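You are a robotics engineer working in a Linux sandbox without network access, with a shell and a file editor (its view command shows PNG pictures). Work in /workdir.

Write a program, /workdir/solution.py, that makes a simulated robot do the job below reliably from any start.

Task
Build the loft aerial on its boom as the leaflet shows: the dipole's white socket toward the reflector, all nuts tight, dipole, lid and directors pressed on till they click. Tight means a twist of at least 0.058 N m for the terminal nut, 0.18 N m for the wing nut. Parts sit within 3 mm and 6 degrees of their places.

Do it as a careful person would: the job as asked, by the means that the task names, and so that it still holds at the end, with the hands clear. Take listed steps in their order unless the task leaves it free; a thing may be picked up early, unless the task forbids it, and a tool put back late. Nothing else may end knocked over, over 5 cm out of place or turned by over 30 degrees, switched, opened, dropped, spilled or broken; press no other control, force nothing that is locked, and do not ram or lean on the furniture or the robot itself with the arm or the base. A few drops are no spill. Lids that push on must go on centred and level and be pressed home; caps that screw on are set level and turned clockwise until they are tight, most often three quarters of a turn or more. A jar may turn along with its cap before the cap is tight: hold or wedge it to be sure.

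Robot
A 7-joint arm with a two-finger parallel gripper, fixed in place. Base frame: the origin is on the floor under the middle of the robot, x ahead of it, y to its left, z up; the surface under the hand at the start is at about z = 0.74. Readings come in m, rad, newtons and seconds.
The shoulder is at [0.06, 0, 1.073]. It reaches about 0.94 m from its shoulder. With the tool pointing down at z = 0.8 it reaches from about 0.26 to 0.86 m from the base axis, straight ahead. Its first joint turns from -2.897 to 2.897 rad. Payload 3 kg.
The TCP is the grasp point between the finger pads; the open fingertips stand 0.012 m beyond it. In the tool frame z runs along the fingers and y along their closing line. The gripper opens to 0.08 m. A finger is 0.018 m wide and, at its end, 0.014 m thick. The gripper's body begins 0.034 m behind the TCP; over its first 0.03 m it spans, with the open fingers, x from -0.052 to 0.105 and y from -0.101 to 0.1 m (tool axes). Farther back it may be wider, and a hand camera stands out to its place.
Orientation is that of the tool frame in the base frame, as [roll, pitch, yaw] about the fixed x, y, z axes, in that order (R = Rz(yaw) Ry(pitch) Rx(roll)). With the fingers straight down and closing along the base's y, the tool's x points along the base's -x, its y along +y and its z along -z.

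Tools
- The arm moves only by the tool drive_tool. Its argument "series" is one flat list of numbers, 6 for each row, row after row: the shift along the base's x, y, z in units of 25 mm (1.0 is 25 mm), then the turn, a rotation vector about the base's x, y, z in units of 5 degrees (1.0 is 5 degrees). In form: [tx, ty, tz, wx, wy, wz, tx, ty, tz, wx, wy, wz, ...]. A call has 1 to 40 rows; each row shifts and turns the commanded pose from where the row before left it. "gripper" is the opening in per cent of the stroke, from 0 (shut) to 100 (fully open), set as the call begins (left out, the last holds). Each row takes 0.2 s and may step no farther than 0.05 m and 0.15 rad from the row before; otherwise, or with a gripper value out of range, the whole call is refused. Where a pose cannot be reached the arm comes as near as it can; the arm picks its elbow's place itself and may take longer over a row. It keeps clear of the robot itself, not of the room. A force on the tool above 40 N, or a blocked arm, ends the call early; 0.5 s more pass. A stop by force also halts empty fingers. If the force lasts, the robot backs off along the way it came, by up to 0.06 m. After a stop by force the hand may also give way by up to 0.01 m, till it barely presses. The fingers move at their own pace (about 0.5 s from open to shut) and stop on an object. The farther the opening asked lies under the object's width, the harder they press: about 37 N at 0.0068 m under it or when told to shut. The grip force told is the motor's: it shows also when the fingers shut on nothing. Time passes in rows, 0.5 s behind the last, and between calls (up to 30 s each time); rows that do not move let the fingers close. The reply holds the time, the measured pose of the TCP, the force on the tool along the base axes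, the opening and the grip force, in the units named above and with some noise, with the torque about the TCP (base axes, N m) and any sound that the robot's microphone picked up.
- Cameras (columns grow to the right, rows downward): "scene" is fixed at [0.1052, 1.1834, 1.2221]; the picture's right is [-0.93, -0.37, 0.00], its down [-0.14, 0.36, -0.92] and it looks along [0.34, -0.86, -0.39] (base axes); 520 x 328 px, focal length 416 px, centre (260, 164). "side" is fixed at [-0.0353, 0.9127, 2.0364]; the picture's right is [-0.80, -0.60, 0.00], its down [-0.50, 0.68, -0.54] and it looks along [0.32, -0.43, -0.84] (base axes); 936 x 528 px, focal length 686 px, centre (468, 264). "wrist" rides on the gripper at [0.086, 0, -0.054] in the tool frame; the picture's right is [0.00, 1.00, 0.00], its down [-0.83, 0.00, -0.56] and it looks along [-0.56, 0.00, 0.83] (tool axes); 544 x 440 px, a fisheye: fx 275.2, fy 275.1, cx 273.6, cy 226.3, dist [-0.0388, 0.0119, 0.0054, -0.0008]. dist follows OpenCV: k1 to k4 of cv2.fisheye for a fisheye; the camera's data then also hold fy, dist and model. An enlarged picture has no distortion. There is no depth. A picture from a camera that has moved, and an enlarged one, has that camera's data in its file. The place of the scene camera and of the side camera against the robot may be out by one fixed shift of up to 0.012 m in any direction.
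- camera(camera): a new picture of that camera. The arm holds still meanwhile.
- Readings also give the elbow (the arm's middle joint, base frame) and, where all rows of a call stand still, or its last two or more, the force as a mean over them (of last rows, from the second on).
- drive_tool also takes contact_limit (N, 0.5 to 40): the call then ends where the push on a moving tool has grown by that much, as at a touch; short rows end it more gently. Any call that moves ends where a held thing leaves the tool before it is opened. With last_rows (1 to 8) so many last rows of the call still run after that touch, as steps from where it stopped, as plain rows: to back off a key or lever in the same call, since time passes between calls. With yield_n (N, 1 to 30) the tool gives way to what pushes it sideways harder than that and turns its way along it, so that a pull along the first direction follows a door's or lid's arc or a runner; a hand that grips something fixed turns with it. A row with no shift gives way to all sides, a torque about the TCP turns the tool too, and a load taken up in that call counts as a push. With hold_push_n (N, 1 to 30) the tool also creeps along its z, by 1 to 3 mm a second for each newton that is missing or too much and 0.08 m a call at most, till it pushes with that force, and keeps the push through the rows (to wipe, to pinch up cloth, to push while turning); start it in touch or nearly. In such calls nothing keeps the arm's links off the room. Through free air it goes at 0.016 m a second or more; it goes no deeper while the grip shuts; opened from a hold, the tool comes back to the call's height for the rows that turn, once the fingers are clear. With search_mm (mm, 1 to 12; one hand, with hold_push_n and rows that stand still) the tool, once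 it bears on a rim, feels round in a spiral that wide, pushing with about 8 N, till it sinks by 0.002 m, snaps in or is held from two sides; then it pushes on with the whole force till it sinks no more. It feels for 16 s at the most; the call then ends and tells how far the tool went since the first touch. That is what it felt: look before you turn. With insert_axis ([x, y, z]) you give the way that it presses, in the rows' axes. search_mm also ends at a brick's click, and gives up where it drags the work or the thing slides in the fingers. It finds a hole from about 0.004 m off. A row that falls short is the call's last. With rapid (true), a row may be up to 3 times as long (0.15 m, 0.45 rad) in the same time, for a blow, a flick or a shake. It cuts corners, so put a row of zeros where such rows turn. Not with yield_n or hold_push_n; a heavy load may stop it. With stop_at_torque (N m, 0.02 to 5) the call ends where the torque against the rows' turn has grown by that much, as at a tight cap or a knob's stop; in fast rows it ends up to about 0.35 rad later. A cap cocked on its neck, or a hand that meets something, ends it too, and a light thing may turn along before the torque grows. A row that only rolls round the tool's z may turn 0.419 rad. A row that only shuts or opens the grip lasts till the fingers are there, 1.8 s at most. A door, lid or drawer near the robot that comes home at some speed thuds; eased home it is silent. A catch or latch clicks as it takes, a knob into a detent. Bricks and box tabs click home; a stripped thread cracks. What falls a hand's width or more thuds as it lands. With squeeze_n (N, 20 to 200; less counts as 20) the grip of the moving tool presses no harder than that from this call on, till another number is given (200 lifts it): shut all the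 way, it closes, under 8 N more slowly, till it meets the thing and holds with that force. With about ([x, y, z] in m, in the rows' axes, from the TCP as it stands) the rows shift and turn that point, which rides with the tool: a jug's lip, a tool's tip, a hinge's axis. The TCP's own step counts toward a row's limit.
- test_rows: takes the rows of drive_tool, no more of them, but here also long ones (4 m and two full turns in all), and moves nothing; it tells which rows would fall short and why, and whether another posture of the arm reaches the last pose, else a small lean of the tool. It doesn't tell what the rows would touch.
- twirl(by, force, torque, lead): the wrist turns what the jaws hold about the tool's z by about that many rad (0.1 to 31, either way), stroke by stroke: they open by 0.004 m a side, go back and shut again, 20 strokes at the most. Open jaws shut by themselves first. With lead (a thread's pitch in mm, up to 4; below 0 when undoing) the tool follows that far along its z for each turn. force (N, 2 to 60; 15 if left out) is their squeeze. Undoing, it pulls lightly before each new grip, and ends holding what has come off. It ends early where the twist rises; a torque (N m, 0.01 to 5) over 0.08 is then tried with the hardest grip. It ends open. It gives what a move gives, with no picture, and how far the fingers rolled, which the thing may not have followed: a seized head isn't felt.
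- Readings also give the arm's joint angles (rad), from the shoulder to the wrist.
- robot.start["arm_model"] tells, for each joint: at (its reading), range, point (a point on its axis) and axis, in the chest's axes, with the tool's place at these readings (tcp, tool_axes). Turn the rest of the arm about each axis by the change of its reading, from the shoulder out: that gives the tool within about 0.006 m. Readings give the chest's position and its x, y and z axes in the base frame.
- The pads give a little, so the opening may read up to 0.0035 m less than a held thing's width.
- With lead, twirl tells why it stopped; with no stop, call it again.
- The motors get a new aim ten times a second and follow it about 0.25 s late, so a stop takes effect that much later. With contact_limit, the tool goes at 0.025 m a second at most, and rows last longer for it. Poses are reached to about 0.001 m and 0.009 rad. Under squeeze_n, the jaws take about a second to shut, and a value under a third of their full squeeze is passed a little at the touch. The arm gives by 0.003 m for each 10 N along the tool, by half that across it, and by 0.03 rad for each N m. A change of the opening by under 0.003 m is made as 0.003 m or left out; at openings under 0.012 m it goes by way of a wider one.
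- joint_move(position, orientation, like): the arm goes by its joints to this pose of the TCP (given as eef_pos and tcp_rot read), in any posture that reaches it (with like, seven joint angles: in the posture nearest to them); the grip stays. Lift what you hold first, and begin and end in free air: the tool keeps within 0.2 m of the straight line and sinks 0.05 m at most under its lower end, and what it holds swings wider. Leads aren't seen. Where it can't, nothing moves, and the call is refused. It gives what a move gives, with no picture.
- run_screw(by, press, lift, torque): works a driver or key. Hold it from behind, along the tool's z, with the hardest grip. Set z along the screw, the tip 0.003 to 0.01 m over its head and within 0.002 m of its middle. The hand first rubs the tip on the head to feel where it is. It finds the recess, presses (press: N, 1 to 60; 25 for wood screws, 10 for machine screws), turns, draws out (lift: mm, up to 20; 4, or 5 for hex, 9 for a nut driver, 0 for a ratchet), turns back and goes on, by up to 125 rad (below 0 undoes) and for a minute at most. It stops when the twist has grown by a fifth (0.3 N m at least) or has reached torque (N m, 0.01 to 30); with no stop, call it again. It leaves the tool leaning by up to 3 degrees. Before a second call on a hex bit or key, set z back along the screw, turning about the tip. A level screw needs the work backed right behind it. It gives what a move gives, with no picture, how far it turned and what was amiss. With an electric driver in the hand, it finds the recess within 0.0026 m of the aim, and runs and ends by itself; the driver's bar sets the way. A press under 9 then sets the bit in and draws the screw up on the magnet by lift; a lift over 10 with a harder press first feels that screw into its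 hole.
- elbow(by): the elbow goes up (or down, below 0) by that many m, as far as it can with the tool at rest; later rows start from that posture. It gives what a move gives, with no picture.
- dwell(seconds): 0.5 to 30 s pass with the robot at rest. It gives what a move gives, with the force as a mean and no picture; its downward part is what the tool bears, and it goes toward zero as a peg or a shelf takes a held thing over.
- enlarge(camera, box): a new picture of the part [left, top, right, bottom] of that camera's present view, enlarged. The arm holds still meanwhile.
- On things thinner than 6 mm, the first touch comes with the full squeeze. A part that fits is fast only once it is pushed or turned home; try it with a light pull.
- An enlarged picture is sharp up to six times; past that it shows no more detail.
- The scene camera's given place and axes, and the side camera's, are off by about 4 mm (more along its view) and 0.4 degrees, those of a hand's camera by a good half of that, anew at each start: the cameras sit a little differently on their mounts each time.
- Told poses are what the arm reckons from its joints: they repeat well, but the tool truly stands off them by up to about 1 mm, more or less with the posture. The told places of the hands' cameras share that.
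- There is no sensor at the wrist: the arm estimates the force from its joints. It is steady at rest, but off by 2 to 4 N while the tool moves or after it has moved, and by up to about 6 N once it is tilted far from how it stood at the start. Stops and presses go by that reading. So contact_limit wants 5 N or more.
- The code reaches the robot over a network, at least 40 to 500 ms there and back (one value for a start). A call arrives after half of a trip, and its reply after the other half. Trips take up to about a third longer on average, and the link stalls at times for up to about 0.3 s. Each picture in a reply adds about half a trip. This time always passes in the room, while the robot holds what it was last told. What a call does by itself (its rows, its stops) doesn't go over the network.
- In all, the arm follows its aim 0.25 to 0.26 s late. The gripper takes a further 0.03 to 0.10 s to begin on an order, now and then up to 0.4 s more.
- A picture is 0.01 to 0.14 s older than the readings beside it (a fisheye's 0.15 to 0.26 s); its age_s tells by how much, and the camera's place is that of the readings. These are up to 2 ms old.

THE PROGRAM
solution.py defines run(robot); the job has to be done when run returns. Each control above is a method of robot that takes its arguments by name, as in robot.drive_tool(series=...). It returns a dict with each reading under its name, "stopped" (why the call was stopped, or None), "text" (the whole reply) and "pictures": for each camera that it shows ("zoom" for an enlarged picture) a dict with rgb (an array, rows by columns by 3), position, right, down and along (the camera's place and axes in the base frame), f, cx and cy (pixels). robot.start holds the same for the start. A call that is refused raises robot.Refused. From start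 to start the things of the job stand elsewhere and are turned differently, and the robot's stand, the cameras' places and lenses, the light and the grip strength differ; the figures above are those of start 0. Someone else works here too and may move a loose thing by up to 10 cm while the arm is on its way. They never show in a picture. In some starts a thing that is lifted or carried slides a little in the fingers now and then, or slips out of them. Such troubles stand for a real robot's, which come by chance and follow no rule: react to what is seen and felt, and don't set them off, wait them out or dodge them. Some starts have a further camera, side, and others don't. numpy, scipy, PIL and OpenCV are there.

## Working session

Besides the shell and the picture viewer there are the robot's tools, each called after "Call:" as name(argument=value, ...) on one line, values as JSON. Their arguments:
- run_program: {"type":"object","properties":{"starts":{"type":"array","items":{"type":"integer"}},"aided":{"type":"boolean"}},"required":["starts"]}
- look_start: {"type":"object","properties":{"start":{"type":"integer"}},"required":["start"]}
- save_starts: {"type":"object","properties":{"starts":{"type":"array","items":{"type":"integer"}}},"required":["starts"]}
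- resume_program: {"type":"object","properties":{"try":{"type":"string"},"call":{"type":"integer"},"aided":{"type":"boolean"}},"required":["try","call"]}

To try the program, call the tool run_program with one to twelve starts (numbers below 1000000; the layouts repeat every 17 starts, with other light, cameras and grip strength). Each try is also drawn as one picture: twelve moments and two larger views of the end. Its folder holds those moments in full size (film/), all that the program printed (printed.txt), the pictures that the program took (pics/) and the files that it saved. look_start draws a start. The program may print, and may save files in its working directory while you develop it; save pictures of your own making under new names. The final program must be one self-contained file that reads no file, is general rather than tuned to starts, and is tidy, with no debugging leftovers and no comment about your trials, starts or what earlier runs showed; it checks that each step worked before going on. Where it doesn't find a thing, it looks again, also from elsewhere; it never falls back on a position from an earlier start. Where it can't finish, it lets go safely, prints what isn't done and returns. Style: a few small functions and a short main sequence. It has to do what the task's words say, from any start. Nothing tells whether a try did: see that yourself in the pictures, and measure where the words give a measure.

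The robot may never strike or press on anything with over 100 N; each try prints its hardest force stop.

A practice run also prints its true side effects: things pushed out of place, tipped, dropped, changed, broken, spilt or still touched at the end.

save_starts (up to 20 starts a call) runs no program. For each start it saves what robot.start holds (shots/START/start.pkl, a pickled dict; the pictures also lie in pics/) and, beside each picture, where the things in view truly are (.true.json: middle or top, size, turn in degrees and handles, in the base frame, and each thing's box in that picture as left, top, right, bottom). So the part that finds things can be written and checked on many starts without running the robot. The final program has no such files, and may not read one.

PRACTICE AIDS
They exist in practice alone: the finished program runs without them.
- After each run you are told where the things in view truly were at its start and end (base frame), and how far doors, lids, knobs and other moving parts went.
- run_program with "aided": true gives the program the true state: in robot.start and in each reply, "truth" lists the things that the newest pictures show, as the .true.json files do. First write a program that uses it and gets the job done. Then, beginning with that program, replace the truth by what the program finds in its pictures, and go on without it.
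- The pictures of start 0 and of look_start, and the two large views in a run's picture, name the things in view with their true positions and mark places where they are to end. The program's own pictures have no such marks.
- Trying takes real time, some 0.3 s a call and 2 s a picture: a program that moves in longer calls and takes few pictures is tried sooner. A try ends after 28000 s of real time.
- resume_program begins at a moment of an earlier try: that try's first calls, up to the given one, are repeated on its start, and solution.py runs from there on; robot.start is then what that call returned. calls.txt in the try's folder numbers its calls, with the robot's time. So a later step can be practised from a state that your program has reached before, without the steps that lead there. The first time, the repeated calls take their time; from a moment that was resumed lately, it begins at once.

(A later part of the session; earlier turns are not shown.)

View /workdir/tmp/m.png

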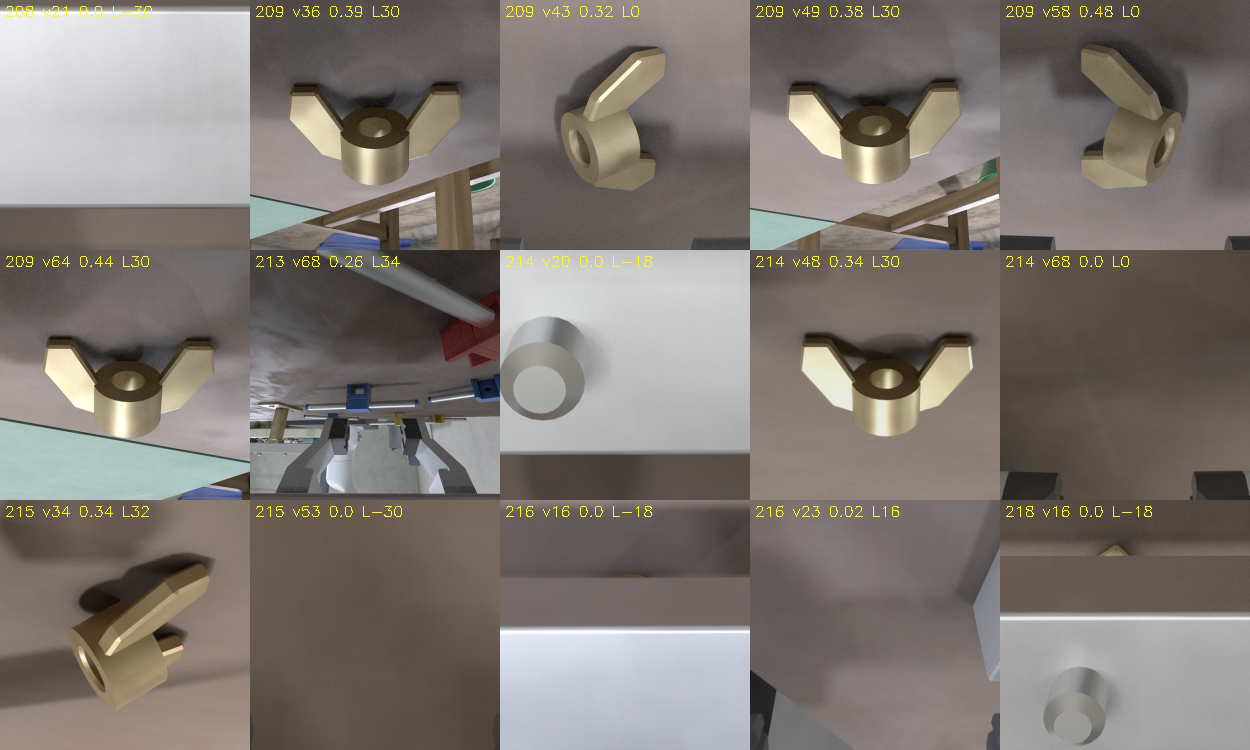

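```bash
cd /workdir && wc -l src/*.py dev/*.py && cat src/a_geom.py src/b_models.py
```

```text
   156 src/a_geom.py
   176 src/b_models.py
   165 src/c_fit.py
   163 src/d_arm.py
   143 src/e_bench.py
   229 src/f_find.py
   229 src/g_plan.py
   165 src/h_handle.py
   181 src/i_mount.py
    67 src/j_main.py
    47 dev/base.py
    14 dev/cal0.py
    20 dev/cal1.py
    48 dev/cal2.py
    24 dev/cal3.py
    24 dev/cal4.py
    13 dev/cal5.py
    19 dev/cal6.py
    16 dev/cal7.py
    25 dev/col.py
    22 dev/e1.py
    28 dev/e2.py
    25 dev/e3.py
    12 dev/e4.py
    41 dev/e5.py
    40 dev/e6.py
    75 dev/e7.py
    10 dev/e8.py
    16 dev/e9.py
     8 dev/fing0.py
    15 dev/fing1.py
    14 dev/fing2.py
     8 dev/leaf.py
    60 dev/log.py
    13 dev/main.py
    75 dev/mech.py
    13 dev/mkposes.py
    18 dev/mont.py
    28 dev/ortho.py
    12 dev/recal.py
    26 dev/shapefit.py
     3 dev/sub.py
    17 dev/t_boom.py
    20 dev/t_close.py
    11 dev/t_ik.py
    12 dev/t_loc.py
     7 dev/t_p2.py
    19 dev/t_p3.py
    19 dev/t_p4.py
    48 dev/t_plan.py
     9 dev/t_r2.py
    16 dev/t_rest.py
    19 dev/t_so.py
    19 dev/t_survey.py
    53 dev/tools.py
    11 dev/tri.py
     7 dev/v1.py
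  2773 total
"""Builds the loft aerial on its boom, in the order of the leaflet.

Every part has a small solid model. Parts are found by their colours in pictures of the hand's
camera and measured by fitting the model's edges, on the table and again between the fingers.
Grasps are chosen by testing a model of hand and arm against the models of all that was found.
"""
import contextlib
import functools
import itertools
import re

import cv2
import numpy as np
from scipy.spatial import ConvexHull, cKDTree
from scipy.spatial.transform import Rotation

MM = 0.001
X, Y, Z = np.eye(3)


# ---------------------------------------------------------------- poses (4 x 4 matrices)

def shift(x=0.0, y=0.0, z=0.0):
    T = np.eye(4)
    T[:3, 3] = x, y, z
    return T


def turn(axis, degrees):
    T = np.eye(4)
    T[:3, :3] = Rotation.from_rotvec(np.radians(degrees) * np.asarray(axis, float)).as_matrix()
    return T


def nudge(step):
    """The pose given by a shift and a rotation vector."""
    T = shift(*step[:3])
    T[:3, :3] = Rotation.from_rotvec(step[3:6]).as_matrix()
    return T


def inv(T):
    out = np.eye(4)
    out[:3, :3] = T[:3, :3].T
    out[:3, 3] = -T[:3, :3].T @ T[:3, 3]
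    return out


def apply(T, points):
    return np.asarray(points, float) @ T[:3, :3].T + T[:3, 3]


def rotvec(T):
    return Rotation.from_matrix(T[:3, :3]).as_rotvec()


def gap(A, B):
    """Distance (m) and angle (degrees) between two poses."""
    return np.linalg.norm(A[:3, 3] - B[:3, 3]), np.degrees(np.linalg.norm(rotvec(inv(A) @ B)))


def heading(v):
    return np.degrees(np.arctan2(v[1], v[0]))


def wrap(degrees):
    return (degrees + 180) % 360 - 180


def pointing_down(point, yaw, lean=0.0):
    """A tool pose. At yaw 0 the camera is on the -x side; a positive lean lowers the camera."""
    return shift(*point) @ turn(Z, yaw) @ turn(Y, 180 - lean)


# ---------------------------------------------------------------- solid models

def box(x, y, z):
    return np.array(list(itertools.product(x, y, z)), float)


def rod(a, b, radius, sides=32):
    a, b = np.array(a, float), np.array(b, float)
    u = np.cross(b - a, X if abs((b - a)[0]) < 0.9 * np.linalg.norm(b - a) else Z)
    v = np.cross(b - a, u)
    angles = np.linspace(0, 2 * np.pi, sides, endpoint=False)[:, None]
    ring = np.cos(angles) * u / np.linalg.norm(u) + np.sin(angles) * v / np.linalg.norm(v)
    return np.vstack([a + radius * ring, b + radius * ring])


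def post(x, y, z, radius):
    return rod((x, y, z[0]), (x, y, z[1]), radius)


def plate(outline, y):
    """A flat solid with this outline in x and z."""
    return np.array([(x, side, z) for x, z in outline for side in y], float)


class Shape:
    """A union of convex solids, each given as (colour, corner points in mm)."""

    def __init__(self, solids, spacing=1.0):
        self.colours = np.array([colour for colour, _ in solids])
        self.solids = [points * MM for _, points in solids]
        self.corners = np.vstack(self.solids)
        self.low, self.high = self.corners.min(0), self.corners.max(0)
        hulls = [ConvexHull(points) for points in self.solids]
        planes = [np.unique(hull.equations.round(7), axis=0) for hull in hulls]
        self.planes = np.vstack(planes)
        self.first_plane = np.cumsum([0] + [len(p) for p in planes[:-1]])
        edges = [edge_points(hull, spacing * MM) for hull in hulls]
        self.points, self.tangents, self.face_a, self.face_b = np.vstack(edges).transpose(1, 0, 2)
        self.edge_colours = np.repeat(self.colours, [len(e) for e in edges])
        self.sharp = (self.face_a * self.face_b).sum(1) < 0.85
        grain = max(4, 4 * spacing) * MM
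        surface = np.vstack([self.corners, self.points] + [face_points(hull, 0.7 * grain) for hull in hulls])
        self.cloud = surface[np.unique((surface / grain).round(), axis=0, return_index=True)[1]]

    def clearance(self, points, most):
        """How far the nearest of the points stays outside, up to a most."""
        for axis in (2, 0, 1):
            points = points[(points[:, axis] > self.low[axis] - most) & (points[:, axis] < self.high[axis] + most)]
        heights = points @ self.planes[:, :3].T + self.planes[:, 3]
        return np.maximum.reduceat(heights, self.first_plane, axis=1).min(initial=most)

    def hides(self, points, eye, margin=-0.05 * MM):
        """For each point, whether the shape lies between it and the eye."""
        near = (points @ self.planes[:, :3].T + self.planes[:, 3] - margin).astype(np.float32)
        slope = (self.planes[:, :3] @ eye + self.planes[:, 3] - margin).astype(np.float32) - near
        crossing = -near / np.where(slope == 0, 1e-12, slope)
        enter = np.maximum.reduceat(np.where(slope < 0, crossing, 0), self.first_plane, axis=1)
        leave = np.minimum.reduceat(np.where(slope >= 0, crossing, 1), self.first_plane, axis=1)
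        return (np.maximum(enter, 0) < np.minimum(leave, 1)).any(1)


def edge_points(hull, spacing):
    """Points along a hull's edges, each with its tangent and the normals on both sides."""
    found, run = [], 0.0
    normals = hull.equations[:, :3]
    for i, neighbours in enumerate(hull.neighbors):
        for k, j in enumerate(neighbours):
            if j > i and normals[i] @ normals[j] < 0.99999:
                a, b = hull.points[np.delete(hull.simplices[i], k)]
                length = np.linalg.norm(b - a)
                run += length / spacing
                count, run = int(run), run % 1
                found += [(a + (b - a) * (n + 0.5) / count, (b - a) / length, normals[i], normals[j])
                          for n in range(count)]
    return np.array(found).reshape(-1, 4, 3)


def face_points(hull, spacing):
    triangles = hull.points[hull.simplices]
    areas = np.linalg.norm(np.cross(triangles[:, 1] - triangles[:, 0], triangles[:, 2] - triangles[:, 0]), axis=1)
    triangles = np.repeat(triangles, (areas / spacing ** 2).astype(int), axis=0)
    return np.einsum("ni,nij->nj", np.random.default_rng(0).dirichlet(np.ones(3), len(triangles)), triangles)


# ---------------------------------------------------------------- the aerial, the leaflet and the hand (mm)

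SIDES = (-1, 1)
LOOKS_LIKE = {"black": "light", "yellow": "gold"}
TABLE_Z, BOOM_HEIGHT = 0.7404, 0.08
DIPOLE_X, TERMINAL_Y = 80, 19
DIRECTOR_X = (140, 190, 240, 290, 340, 390, 440)


def boom_shape():
    """Origin at the foot of the stud, x toward the directors."""
    solids = [("light", box((-58.5, 454.5), (-7.3, 7.3), (-14.8, 0))), ("light", post(0, 0, (-1, 10.5), 3))]
    solids += [("black", box(x, (-7.5, 7.5), (-15, 0.1))) for x in ((-61, -58.5), (454.5, 457))]
    solids += [("light", post(x, 0, (-1, 4.3), 2.5)) for x in (DIPOLE_X,) + DIRECTOR_X]
    for x in (39.5, 364.5):
        solids += [("foot", box((x - 19.6, x + 19.6), (-34.6, 34.6), (-80, -75.6))),
                   ("foot", post(x, 0, (-76, -15), 11))]
    return Shape(solids, 1.5)


def reflector_shape():
    """Origin under the bracket's hole, where it rests on the boom."""
    solids = [("light", box((-43, 17), (-9.7, 9.7), (0, 2))), ("hole", post(0, 0, (1.9, 2.05), 3.9))]
    solids += [("mirror", box((-44.8, -42.8), (-120, 120), (z, z + 9.8))) for z in (20.2, 40.2)]
    solids += [("mirror", box((-44.8, -42.8), (-22, 22), (0, 50)))]
    for s in SIDES:
        solids += [("mirror", box((-43, 17), (7.8 * s, 9.7 * s), (-12, 1))),
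                   ("light", box((-43, -17.3), (12 * s, 120 * s), (-40, -38.4)))]
        solids += [("mirror", box((-44.8, -42.8), (12 * s, 120 * s), (z, z + 9.8))) for z in (-40, -19.9, 0.1)]
        solids += [("mirror", box((-44.8, -42.8), (a * s, b * s), (-40, 50))) for a, b in ((9, 22), (111, 120))]
    return Shape(solids, 1.5)


def wing_nut_shape():
    wing = np.array([(6.4, 1.1), (11.5, 3.3), (17.1, 12), (16, 17.7), (11.5, 17.9), (6.4, 9.7)])
    return Shape([("gold", post(0, 0, (0, 9.2), 6.9))]
                 + [("gold", plate(wing * (s, 1), (-1.5, 1.5))) for s in SIDES], 0.5)


def dipole_shape():
    """Origin where it rests on the boom; the socket points along -x."""
    solids = [("black", box((-23.8, 23.8), (-34.8, 34.8), (0, 12))),
              ("black", box((-21.7, 21.7), (-32.7, 32.7), (11, 15))), ("light", rod((-23, 0, 7), (-38, 0, 7), 5))]
    arc = [(16 * np.cos(a), 102 + 16 * np.sin(a)) for a in np.linspace(0, np.pi, 5)]
    for s in SIDES:
        solids += [("black", box((-20, 20), (7.8 * s, 11 * s), (-12, 1))),
                   ("gold", post(0, TERMINAL_Y * s, (14, 24), 2)),
                   ("tube", rod((16 * s, -102, 8), (16 * s, 102, 8), 4, sides=8))]
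        solids += [("tube", rod((a[0], s * a[1], 8), (b[0], s * b[1], 8), 4, sides=8)) for a, b in zip(arc, arc[1:])]
    return Shape(solids, 1.0)


def board_shape():
    solids = [("green", box((-16, 16), (-28, 28), (0, 1.6))), ("coil", box((-7, 7), (-5, 5), (1, 13.6)))]
    return Shape(solids + [("hole", post(0, TERMINAL_Y * s, (-0.05, 1.65), 2.85)) for s in SIDES], 0.7)


def terminal_nut_shape():
    return Shape([("gold", post(0, 0, (0, 5), 5.1)), ("gold", post(0, 0, (3.8, 18.2), 7.1)),
                  ("hole", post(0, 0, (-0.05, 18.25), 2.2))], 0.5)


def lid_shape():
    """The thin second solid stands for the rim of its opening."""
    return Shape([("light", box((-23.8, 23.8), (-34.8, 34.8), (0, 30))),
                  ("light", box((-21.8, 21.8), (-32.8, 32.8), (-0.05, 0.1)))], 1.0)


def director_shape(colour, length):
    """Origin where it rests on the boom; the rod lies along y."""
    solids = [(colour, box((-9.9, 9.9), (-11.9, 11.9), (0, 16.7)))]
    solids += [(colour, box((-9.9, 9.9), (7.9 * s, 11.9 * s), (-12, 0))) for s in SIDES]
    for s in SIDES:
        joint = (0, s * (length / 2 - 4), 10.8)
        solids += [("tube", rod((0, 11 * s, 10.8), joint, 4, sides=8)), (colour, rod(joint, (0, s * length / 2, 10.8), 4.5, sides=12))]
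    return Shape(solids, 0.8)


def leaflet_shape():
    """Origin in the middle of its lower edge; it leans back along x."""
    return Shape([("paper", plate(((0, 0), (1, 4), (147, 269), (149, 268), (3, 0)), (-210, 210))),
                  ("prop", plate(((10, 0), (135, 240), (193, 0)), (-170, 170)))], 3.0)


def finger_shape():
    """What the camera sees of a finger, with its pad's face at y = 0."""
    return Shape([("pad", box((-8.65, 8.65), (-0.3, 9.1), (-7.5, 7.5))),
                  ("finger", box((-8.65, 8.65), (9.1, 14), (-7.5, 7.5))),
                  ("shank", np.vstack([box((-8.65, 8.65), (8, 15), (-7.5,)), box((-10, 10), (19, 33), (-27,))]))], 0.4)


@functools.lru_cache(maxsize=None)
def hand_shape(opening, seen=False):
    """The room that the hand takes up, in the tool's frame, or just what of it the camera sees."""
    y, solids = opening / 2, [box((-21, 21), (-103, 103), (-50, -34.5))]
    for s in SIDES:
        solids += [box((-9, 9), (s * y, s * (y + 15)), (-7.5, 9 if seen else 12)),
                   np.vstack([box((-9, 9), (s * y, s * (y + 15)), (-4,)),
                              box((-10, 10), (s * (y + 8), s * (y + (32 if seen else 25.5))), (-22, -34))])]
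    if not seen:
        solids += [box((-32, 32), (-104, 104), (-115, -50)), box((-52, 52), (-90, 90), (-165, -115)),
                   plate(((94, -47), (115, -76), (95, -90), (73, -61)), (-16, 16)),
                   box((30, 90), (-8, 8), (-105, -68)), box((-53, -30), (-30, 30), (-90, -43))]
    return Shape([("hand", solid) for solid in solids], 20.0)


BOOM, LEAFLET, FINGER = boom_shape(), leaflet_shape(), finger_shape()


class Hold:
    """A place for the TCP on a part and the axis that the fingers close along. A firm hold serves
    for mounting. To clear the table, the hand may take it higher by its slack."""

    def __init__(self, point, axis, width, firm=False, slack=4.5):
        self.point, self.axis, self.width = np.array(point) * MM, axis, width * MM
        self.firm, self.slack = firm, slack * MM

    def span(self, twist):
        """The opening at which fingers that are askew by a twist first touch."""
        return (self.width + 0.018 * abs(np.sin(np.radians(twist)))) / np.cos(np.radians(twist))


class Kind:
    """A kind of part. Its rests are the ways it can lie on a table: upright, then tipped ever
    farther; the first few are usual. Its twins are the turns about its upright that leave it the same."""

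    def __init__(self, name, shape, colour, holds=(), tips=(), usual=1, twins=(0, 180)):
        self.name, self.shape, self.colour, self.holds, self.usual = name, shape, colour, holds, usual
        self.twins = [turn(Z, angle) for angle in twins]
        self.middle = (shape.low + shape.high) / 2
        self.radius = np.linalg.norm(shape.corners - self.middle, axis=1).max()
        self.rests = [self.resting(turn(*tip)) for tip in ((Z, 0), *tips)]

    def resting(self, T):
        """The turned part with its middle over the origin and its lowest point at z = 0."""
        return shift(*-apply(T, self.middle)[:2], -apply(T, self.shape.corners)[:, 2].min()) @ T


def director_kind(colour, length):
    holds = [Hold((0, 0, z), X, 19.8, firm=True) for z in (13, 23)]
    holds += [Hold((13.5 * s, 0, 3.6), Y, 23.8, slack=2.5) for s in SIDES]
    holds += [Hold((0, 0, z), Y, 23.8, slack=6.5) for z in (-4.5, -9)]
    holds += [Hold((0, y * s, 10.8), axis, 8, slack=10) for y in (25, 42, length / 2 - 6) for s in SIDES for axis in (X, Z)]
    return Kind(f"{colour} director", director_shape(colour, length), LOOKS_LIKE.get(colour, colour), holds,
                tips=[(Y, 90), (Y, 180)], usual=2)


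REFLECTOR = Kind("reflector", reflector_shape(), "light", tips=[(Y, 39), (Y, -90)], twins=(0,), holds=[
    Hold((-43.8, 0, 38), X, 2, firm=True), Hold((0, 0, -4), Y, 19.4, slack=10),
    *(Hold((-43.8, 45 * s, 45), X, 2) for s in SIDES)])
WING_NUT = Kind("wing nut", wing_nut_shape(), "gold", tips=[(X, 90)], usual=2, holds=[
    Hold((0, 0, 15.5), Y, 13.8, firm=True), Hold((0, 0, 14.5), X, 34.2, slack=10), Hold((0, 0, 6.6), Z, 13.3, slack=10)])
DIPOLE = Kind("dipole", dipole_shape(), "light", tips=[(Y, 90), (Y, 158), (Y, 197.5)], twins=(0,), holds=[
    Hold((0, 0, 10), Y, 69.6, firm=True), Hold((-35, 0, 7), Y, 10, slack=10), Hold((-40, 0, 9), Y, 10),
    *(Hold((0, y * s, 8), X, width) for y, width in ((22, 47.6), (48, 40), (70, 40), (92, 40)) for s in SIDES)])
BOARD = Kind("matching board", board_shape(), "green", tips=[(Y, 127), (X, 152.5), (Y, 180)], holds=[
    Hold((0, 0, 15), X, 14, firm=True), Hold((0, 0, 17), Y, 10),
    Hold((0, 0, 0.8), X, 32, slack=8), Hold((0, 0, 0.8), Y, 56, slack=8)])
TERMINAL_NUT = Kind("terminal nut", terminal_nut_shape(), "gold", tips=[(X, 90), (X, 180)], usual=2, twins=range(0, 360, 30), holds=[
    *(Hold((0, 0, 24.7), turn(Z, angle)[:3, 0], 14, firm=True) for angle in range(0, 180, 30)),
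    Hold((0, 0, 11), X, 14, slack=10), Hold((0, 0, 9), Z, 18, slack=10)])
LID = Kind("lid", lid_shape(), "light", tips=[(Y, 90), (X, 90), (Y, 180)], holds=[
    Hold((0, 0, 22), X, 47.6, firm=True), Hold((0, 0, 22), Y, 69.6, slack=10),
    *(Hold((0, 22 * s, 22), X, 47.6, slack=10) for s in SIDES)])
LONG, MEDIUM, SHORT = director_kind("red", 170), director_kind("yellow", 150), director_kind("blue", 130)
KINDS = (REFLECTOR, WING_NUT, DIPOLE, BOARD, TERMINAL_NUT, LID, LONG, MEDIUM, SHORT)
LOOK_ALIKES = ((LONG,), (SHORT,), (BOARD,), (MEDIUM, WING_NUT, TERMINAL_NUT), (LID, DIPOLE, REFLECTOR))
SHEET = Kind("leaflet", LEAFLET, "paper", twins=(0,))

# The leaflet's steps: each kind with its seat in the boom's frame.
STEPS = [(kind, shift(*np.array(seat) * MM)) for kind, seat in (
    (REFLECTOR, (0, 0, 0)), (WING_NUT, (0, 0, 2)), (DIPOLE, (DIPOLE_X, 0, 0)), (BOARD, (DIPOLE_X, 0, 16)),
    *((TERMINAL_NUT, (DIPOLE_X, TERMINAL_Y * s, 17.6)) for s in SIDES), (LID, (DIPOLE_X, 0, 12)),
    *zip([LONG] * 2 + [MEDIUM] * 2 + [SHORT] * 3, [(x, 0, 0) for x in DIRECTOR_X]))]
```

```bash
cd /workdir && cat src/c_fit.py src/d_arm.py
```

```text
# ---------------------------------------------------------------- pictures

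COLOURS = ("light", "paper", "gold", "red", "blue", "green")
VAGUE = ("tube", "coil", "prop", "shank", "hand")


def ramp(value, start, end):
    return np.clip((value - start) / (end - start), 0, 1)


def colour_maps(rgb, table_colour):
    """How much each pixel looks like each of COLOURS, judged by its hue against the table's."""
    red, green, blue = np.moveaxis(np.log(rgb + 8) - np.log(table_colour + 8), -1, 0)
    u, v = red - green, blue - green
    greyer, yellower = 0.62 * v - 0.79 * u, -0.62 * u - 0.79 * v
    light = ramp(greyer, 0.06, 0.13) * ramp(greyer, 0.36, 0.28) * ramp(np.abs(yellower), 0.12, 0.07)
    white = ramp(np.minimum(red, blue), 0.4, 0.65) * ramp(yellower, 0.11, 0.06)
    paper = cv2.morphologyEx(ramp(green - np.median(green), 0.3, 0.6), cv2.MORPH_CLOSE, np.ones((15, 15)))
    return np.dstack([np.maximum(light, white), paper, ramp(yellower, 0.04, 0.11) * ramp(u, -0.26, -0.2),
                      ramp(u, 0.12, 0.28) * ramp(v, -0.3, -0.2), ramp(v, 0.2, 0.3),
                      ramp(u, -0.25, -0.4) * ramp(v, 0.1, 0.03)]).astype(np.float32)


class View:
    """An enlarged (undistorted) picture of the hand's camera with the poses that go with it."""

    def __init__(self, picture, tool, opening, table_colour=None):
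        self.rgb, self.tool, self.opening = picture["rgb"], tool, opening
        self.f, self.centre = picture["f"], np.array([picture["cx"], picture["cy"]]) - 0.5
        self.camera = self.told = camera_pose(picture)
        self.smooth = cv2.GaussianBlur(self.rgb.astype(np.float32), (0, 0), 0.9)
        self.middle_colour = np.median(self.smooth[::4, ::4], axis=(0, 1))
        self.colours = colour_maps(self.smooth, self.middle_colour if table_colour is None else table_colour)
        self.layers = np.dstack([self.smooth, 100 * self.colour("gold"), 100 * self.colour("paper")]).astype(np.float32)

    eye = property(lambda self: self.camera[:3, 3])

    def colour(self, name):
        return self.colours[..., COLOURS.index(name)]

    def project(self, points):
        q = apply(inv(self.camera), points)
        return self.centre + self.f * q[..., :2] / np.maximum(q[..., 2:], 1e-3)

    def shows(self, pixels, border=3):
        return ((pixels > border) & (pixels < np.array(self.rgb.shape[1::-1]) - 1 - border)).all(-1)

    def fingers(self):
        return [(FINGER, self.tool @ turn(Z, a) @ shift(y=self.opening / 2)) for a in (0, 180)]

    def hand(self):
        return [(hand_shape(round(self.opening / MM), seen=True), self.tool)]

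    def top_view(self, image, frame, cells):
        """An image of this view laid onto the plane z = 0 of a frame (rows y, columns x)."""
        grid = np.stack(np.meshgrid(cells, cells, [0.0]), -1)[:, :, 0]
        return cv2.remap(image, self.project(apply(frame, grid)).astype(np.float32), None, cv2.INTER_LINEAR)

    def uncovered(self, things, margin=2):
        """1 where the picture shows none of the things, else 0."""
        mask = np.ones(self.rgb.shape[:2], np.float32)
        for shape, T in things:
            for solid in shape.solids:
                points = apply(T, solid)
                if apply(inv(self.camera), points)[:, 2].max() > 0.01:
                    fill(mask, self.project(points), 0)
        return cv2.erode(mask, np.ones((2 * margin + 1,) * 2))


def fill(image, pixels, value):
    cv2.fillConvexPoly(image, cv2.convexHull((np.clip(pixels, -3e4, 3e4) * 8).astype(np.int32)), value, shift=3)


def camera_pose(picture):
    T = shift(*picture["position"])
    T[:3, :3] = Rotation.from_matrix(np.column_stack([picture[k] for k in ("right", "down", "along")])).as_matrix()
    return T


# ---------------------------------------------------------------- fitting models to a picture's edges

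def outline(view, shape, T, blockers, limit=500):
    """Indices of the shape's edge points that the view shows. Of brass only the rim counts."""
    eye = apply(inv(T), view.eye)
    sight = eye - shape.points
    front_a, front_b = (shape.face_a * sight).sum(1) > 0, (shape.face_b * sight).sum(1) > 0
    crease = shape.sharp & front_a & (shape.edge_colours != "gold")
    index = np.flatnonzero(((front_a != front_b) | crease) & ~np.isin(shape.edge_colours, VAGUE))
    index = index[view.shows(view.project(apply(T, shape.points[index])))]
    index = index[::len(index) // (3 * limit) + 1]
    index = index[~shape.hides(shape.points[index], eye)]
    index = index[np.unique(view.project(apply(T, shape.points[index])) // 4, axis=0, return_index=True)[1]]
    for other, pose in blockers:
        local = apply(inv(pose) @ T, shape.points[index])
        index = index[~other.hides(local, apply(inv(pose), view.eye), 0.5 * MM)]
    return index


class Edges:
    """The steps in brightness or colour found across each visible model edge, within three widths."""

    def __init__(self, view, shape, T, blockers, width):
        index = outline(view, shape, T, blockers)
        self.points = shape.points[index]
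        self.pixels = view.project(apply(T, self.points))
        along = view.project(apply(T, self.points + 0.1 * MM * shape.tangents[index])) - self.pixels
        along /= np.linalg.norm(along, axis=1, keepdims=True) + 1e-9
        self.normals = along[:, ::-1] * (1, -1)
        self.offsets = self.strengths = np.zeros((0, 1))
        self.width = 1.0
        if len(index):
            self.width = max(1.0, width * view.f / np.median(np.linalg.norm(apply(T, self.points) - view.eye, axis=1)))
            reach = int(3 * self.width) + 2
            gold, paper = (shape.edge_colours[index] == name for name in ("gold", "paper"))
            layers = np.column_stack([~(gold | paper)] * 3 + [gold, paper])[:, None]
            self.search(view, along, np.arange(-reach, reach + 1), layers)

    def search(self, view, along, steps, layers):
        line = self.pixels[:, None] + steps[:, None] * self.normals[:, None]
        profile = layers * sum(cv2.remap(view.layers, (line + k * along[:, None]).astype(np.float32), None,
                                         cv2.INTER_LINEAR, borderMode=cv2.BORDER_REPLICATE) for k in (-2, 0, 2)) / 3
        slope = np.linalg.norm(profile[:, 2:] - profile[:, :-2], axis=2)
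        before, here, after = slope[:, :-2], slope[:, 1:-1], slope[:, 2:]
        peak = (here > before) & (here >= after)
        self.offsets = steps[2:-2] + peak * 0.5 * (after - before) / (np.abs(2 * here - before - after) + 1e-6)
        contrast = (here / (profile[:, 2:-2].sum(2) / 3 + np.where(layers[..., 0], 40, 150))) ** 2
        self.strengths = peak * contrast / (contrast + 0.15 ** 2)

    def misfit(self, view, T):
        """How far each edge point has moved across its edge, in widths."""
        return ((view.project(apply(T, self.points)) - self.pixels) * self.normals).sum(1) / self.width

    def match(self, misfit):
        """The way to the likeliest step from each edge point, and how far to trust it."""
        way = self.offsets / self.width - misfit[:, None]
        weight = self.strengths * np.exp(-0.5 * way ** 2)
        total = weight.sum(1)
        return (weight * way).sum(1) / (total + 1e-9), total / (total + 0.25)


def fit(scene, spread, widths, start=0.0):
    """Finds the parameters for which scene(parameters), a list of (view, shape, pose, blockers),
    lies best on the pictures' edges, looking for them within ever smaller widths (mm). Returns them
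    with the share of edge points that found an edge."""
    spread = np.asarray(spread, float)
    values = np.zeros(len(spread)) + start
    for width in widths:
        edges = [Edges(*item, width * MM) for item in scene(values)]

        def misfits(at):
            return [e.misfit(view, T) for e, (view, _, T, _) in zip(edges, scene(at))]

        here = np.concatenate(misfits(values))
        if len(here) < 10:
            return values, 0.0
        slopes = np.column_stack([(np.concatenate(misfits(values + 0.01 * step)) - here) / 0.01
                                  for step in np.diag(spread)])
        for _ in range(6):
            way, trust = np.hstack([e.match(m) for e, m in zip(edges, misfits(values))])
            weighted = slopes.T * trust / 9
            values = values + spread * np.linalg.solve(weighted @ slopes + np.eye(len(spread)),
                                                       weighted @ way - values / spread)
    return values, float(np.mean(trust > 0.4))


# ---------------------------------------------------------------- the arm

class Trouble(Exception):
    """Something did not go as planned."""


class Kinematics:
    """Works on many postures at once; poses are in the base frame."""

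    def __init__(self, start):
        model = start["arm_model"]
        chest = np.array(start["chest position"])
        self.at, self.axes = np.array(model["at"]), np.array(model["axis"])
        self.axes /= np.linalg.norm(self.axes, axis=1, keepdims=True)
        self.low, self.high = np.array(model["range"]).T
        self.points = np.array(model["point"]) + chest
        self.tool = told_pose(start)
        self.cross = np.cross(np.eye(3), self.axes[:, None])

    def forward(self, q):
        """Tool poses, and each joint's axis and a point on it."""
        R, p, axes, points = np.tile(np.eye(3), (len(q), 1, 1)), np.zeros((len(q), 3)), [], []
        for angle, axis, point, K in zip((q - self.at).T[:, :, None, None], self.axes, self.points, self.cross):
            axes.append(R @ axis)
            points.append(R @ point + p)
            R = R @ (np.eye(3) + np.sin(angle) * K + (1 - np.cos(angle)) * (K @ K))
            p = points[-1] - R @ point
        T = np.tile(np.eye(4), (len(q), 1, 1))
        T[:, :3, :3], T[:, :3, 3] = R, p
        return T @ self.tool, np.stack(axes, 1), np.stack(points, 1)

    def solve(self, goals, q, steps, ease=0.0):
        """Moves postures q toward the goals by least joint motion, as the arm itself does; with
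        ease, also toward an upright elbow and the middle of the ranges. Tells which arrived."""
        q = np.array(q, float)
        for step in range(steps + 1):
            T, axes, points = self.forward(q)
            spin = Rotation.from_matrix(goals[:, :3, :3] @ T[:, :3, :3].transpose(0, 2, 1)).as_rotvec()
            error = np.hstack([goals[:, :3, 3] - T[:, :3, 3], 0.3 * spin])
            if step == steps:
                return q, np.linalg.norm(error, axis=1) < 1.5 * MM
            J = np.concatenate([np.cross(axes, T[:, None, :3, 3] - points), 0.3 * axes], 2)
            drift = -ease * (step < steps - 5) * self.strain_slope(q)
            wanted = error - np.einsum("nji,nj->ni", J, drift)
            move = J @ np.linalg.solve(J.transpose(0, 2, 1) @ J + 1e-4 * np.eye(6), wanted[:, :, None])
            move = move[:, :, 0] + drift
            q += move / np.maximum(1, np.abs(move).max(1, keepdims=True) / 0.4)
            q = np.clip(q, self.low + 0.03, self.high - 0.03)

    def strain(self, q):
        """Grows toward the joints' limits, a stretched elbow and a straight wrist."""
        near_limit = np.maximum(0, 1 - np.minimum(q - self.low, self.high - q) / 0.4).sum(1)
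        return 3 * near_limit + 3 * np.maximum(0, 1 - q[:, 3]) + 3 * np.maximum(0, 0.4 - q[:, 5])

    def strain_slope(self, q):
        spent = (2 * q - self.low - self.high) / (self.high - self.low)
        return 2 * spent ** 7 + q * (0, 0, 0.6, 0, 0.1, 0, 0)

    def postures(self, goals):
        """An easy posture for each goal, and whether it reaches it."""
        bearing = np.arctan2(goals[:, 1, 3], goals[:, 0, 3] - self.points[0, 0])
        q = np.outer(bearing, np.eye(7)[0]) + (0, 0.3, 0, 2.0, 0, 0.9, 0)
        q[:, 6] = bearing - np.arctan2(-goals[:, 0, 1], goals[:, 1, 1])
        middle = (self.low[6] + self.high[6]) / 2
        q[:, 6] = np.clip((q[:, 6] - middle + np.pi) % (2 * np.pi) - np.pi + middle, self.low[6], self.high[6])
        return self.solve(goals, q, 30, ease=0.3)


def told_pose(reading):
    T = shift(*reading["eef_pos"])
    T[:3, :3] = Rotation.from_euler("xyz", reading["tcp_rot"]).as_matrix()
    return T


def between(A, B, step=0.04, degrees=7.0):
    """Poses on the straight way from A (left out) to B."""
    distance, angle = gap(A, B)
    count = int(max(1, np.ceil(distance / step), np.ceil(angle / degrees)))
    way = np.r_[B[:3, 3] - A[:3, 3], rotvec(B @ inv(A))]
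    return [shift(*(A[:3, 3] + k * way[:3])) @ nudge(np.r_[0, 0, 0, k * way[3:]]) @ shift(*-A[:3, 3]) @ A
            for k in np.arange(1, count + 1) / count]


class Arm:
    """The robot's calls in terms of poses."""

    def __init__(self, robot):
        self.robot, self.reading = robot, robot.start
        self.kinematics = Kinematics(robot.start)
        self.aim = self.tool
        self.lens = robot.start["pictures"]["wrist"]
        self.told_mount = inv(self.tool) @ camera_pose(self.lens)
        self.correction, self.table_colour, self.snaps = np.eye(4), None, 0

    tool = property(lambda self: told_pose(self.reading))
    joints = property(lambda self: np.array(self.reading["joint angles"]))
    opening = property(lambda self: self.reading["gripper_width"])
    mount = property(lambda self: self.told_mount @ self.correction)

    def call(self, name, **arguments):
        try:
            self.reading = getattr(self.robot, name)(**arguments)
        except self.robot.Refused as refusal:
            raise Trouble(f"the robot refused a move ({refusal})") from refusal
        self.aim = self.tool
        self.snaps += bool(re.search(r"heard:.*(snap|click)", self.reading["text"]))
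        return self.reading

    def drive(self, poses, rest=0, **options):
        """Runs rows through the poses, then rows that stand still. True if nothing stopped it."""
        poses = [self.aim] + list(poses)
        rows = [np.r_[(b - a)[:3, 3] / 0.025, np.degrees(rotvec(b @ inv(a))) / 5] for a, b in zip(poses, poses[1:])]
        rows += [np.zeros(6)] * rest
        for first in range(0, len(rows), 40):
            reading = self.call("drive_tool", series=np.ravel(rows[first:first + 40]).tolist(), **options)
            if reading["stopped"] or re.search("out of reach|leant on", reading["text"]):
                return False
        if gap(self.tool, poses[-1])[0] < 1.5 * MM:
            self.aim = poses[-1]
        return True

    def move(self, *goals, step=0.04, degrees=7.0, **options):
        stops = (self.aim,) + goals
        return self.drive([T for a, b in zip(stops, stops[1:]) for T in between(a, b, step, degrees)], **options)

    def settle(self, goal, point=(0, 0, 0), within=0.35 * MM, **options):
        """Goes to a nearby pose and trims away, at a point of the tool, what the joints' coarse steps leave over."""
        free = self.move(goal, step=0.01, **options)
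        for _ in range(3):
            error = apply(goal, point) - apply(self.tool, point)
            if not free or (np.linalg.norm(error[:2]) < within and abs(error[2]) < 2 * within):
                break
            free = self.move(shift(*0.7 * error) @ self.aim, **options)
        return free

    def grip(self, opening, **options):
        return self.drive([], rest=4, gripper=float(np.clip(opening / 0.08 * 100, 0, 100)), **options)

    def swing(self, goal, posture):
        """Goes by the joints, to the posture nearest to the one given."""
        self.call("joint_move", position=goal[:3, 3].tolist(), like=posture.tolist(),
                  orientation=Rotation.from_matrix(goal[:3, :3]).as_euler("xyz").tolist())

    def picture(self, box):
        zoom = self.robot.enlarge(camera="wrist", box=[int(v) for v in box])["pictures"]["zoom"]
        view = View(zoom, camera_pose(zoom) @ inv(self.told_mount), self.opening, self.table_colour)
        view.camera = view.told @ self.correction
        return view

    def look(self, points, margin=0.01):
        """An enlarged picture that takes in the points."""
        q = apply(inv(self.tool @ self.mount), np.atleast_2d(points))
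        off_axis = np.hypot(q[:, 0], q[:, 1]) + 1e-9
        angle = np.arctan2(off_axis, q[:, 2])
        radius = self.lens["f"] * angle * np.polyval(np.r_[self.lens["dist"][::-1], 1], angle ** 2)
        pixels = q[:, :2] * (radius / off_axis)[:, None] + (self.lens["cx"], self.lens["cy"])
        low, high = pixels.min(0), pixels.max(0)
        half = np.maximum((high - low) / 2 + margin * self.lens["f"] / np.linalg.norm(q, axis=1).mean(), 40)
        size = np.array(self.lens["rgb"].shape[1::-1])
        middle = np.clip((low + high) / 2, 80, size - 80)
        return self.picture(np.r_[np.maximum(middle - half, 30), np.minimum(middle + half, size - 30)])
```

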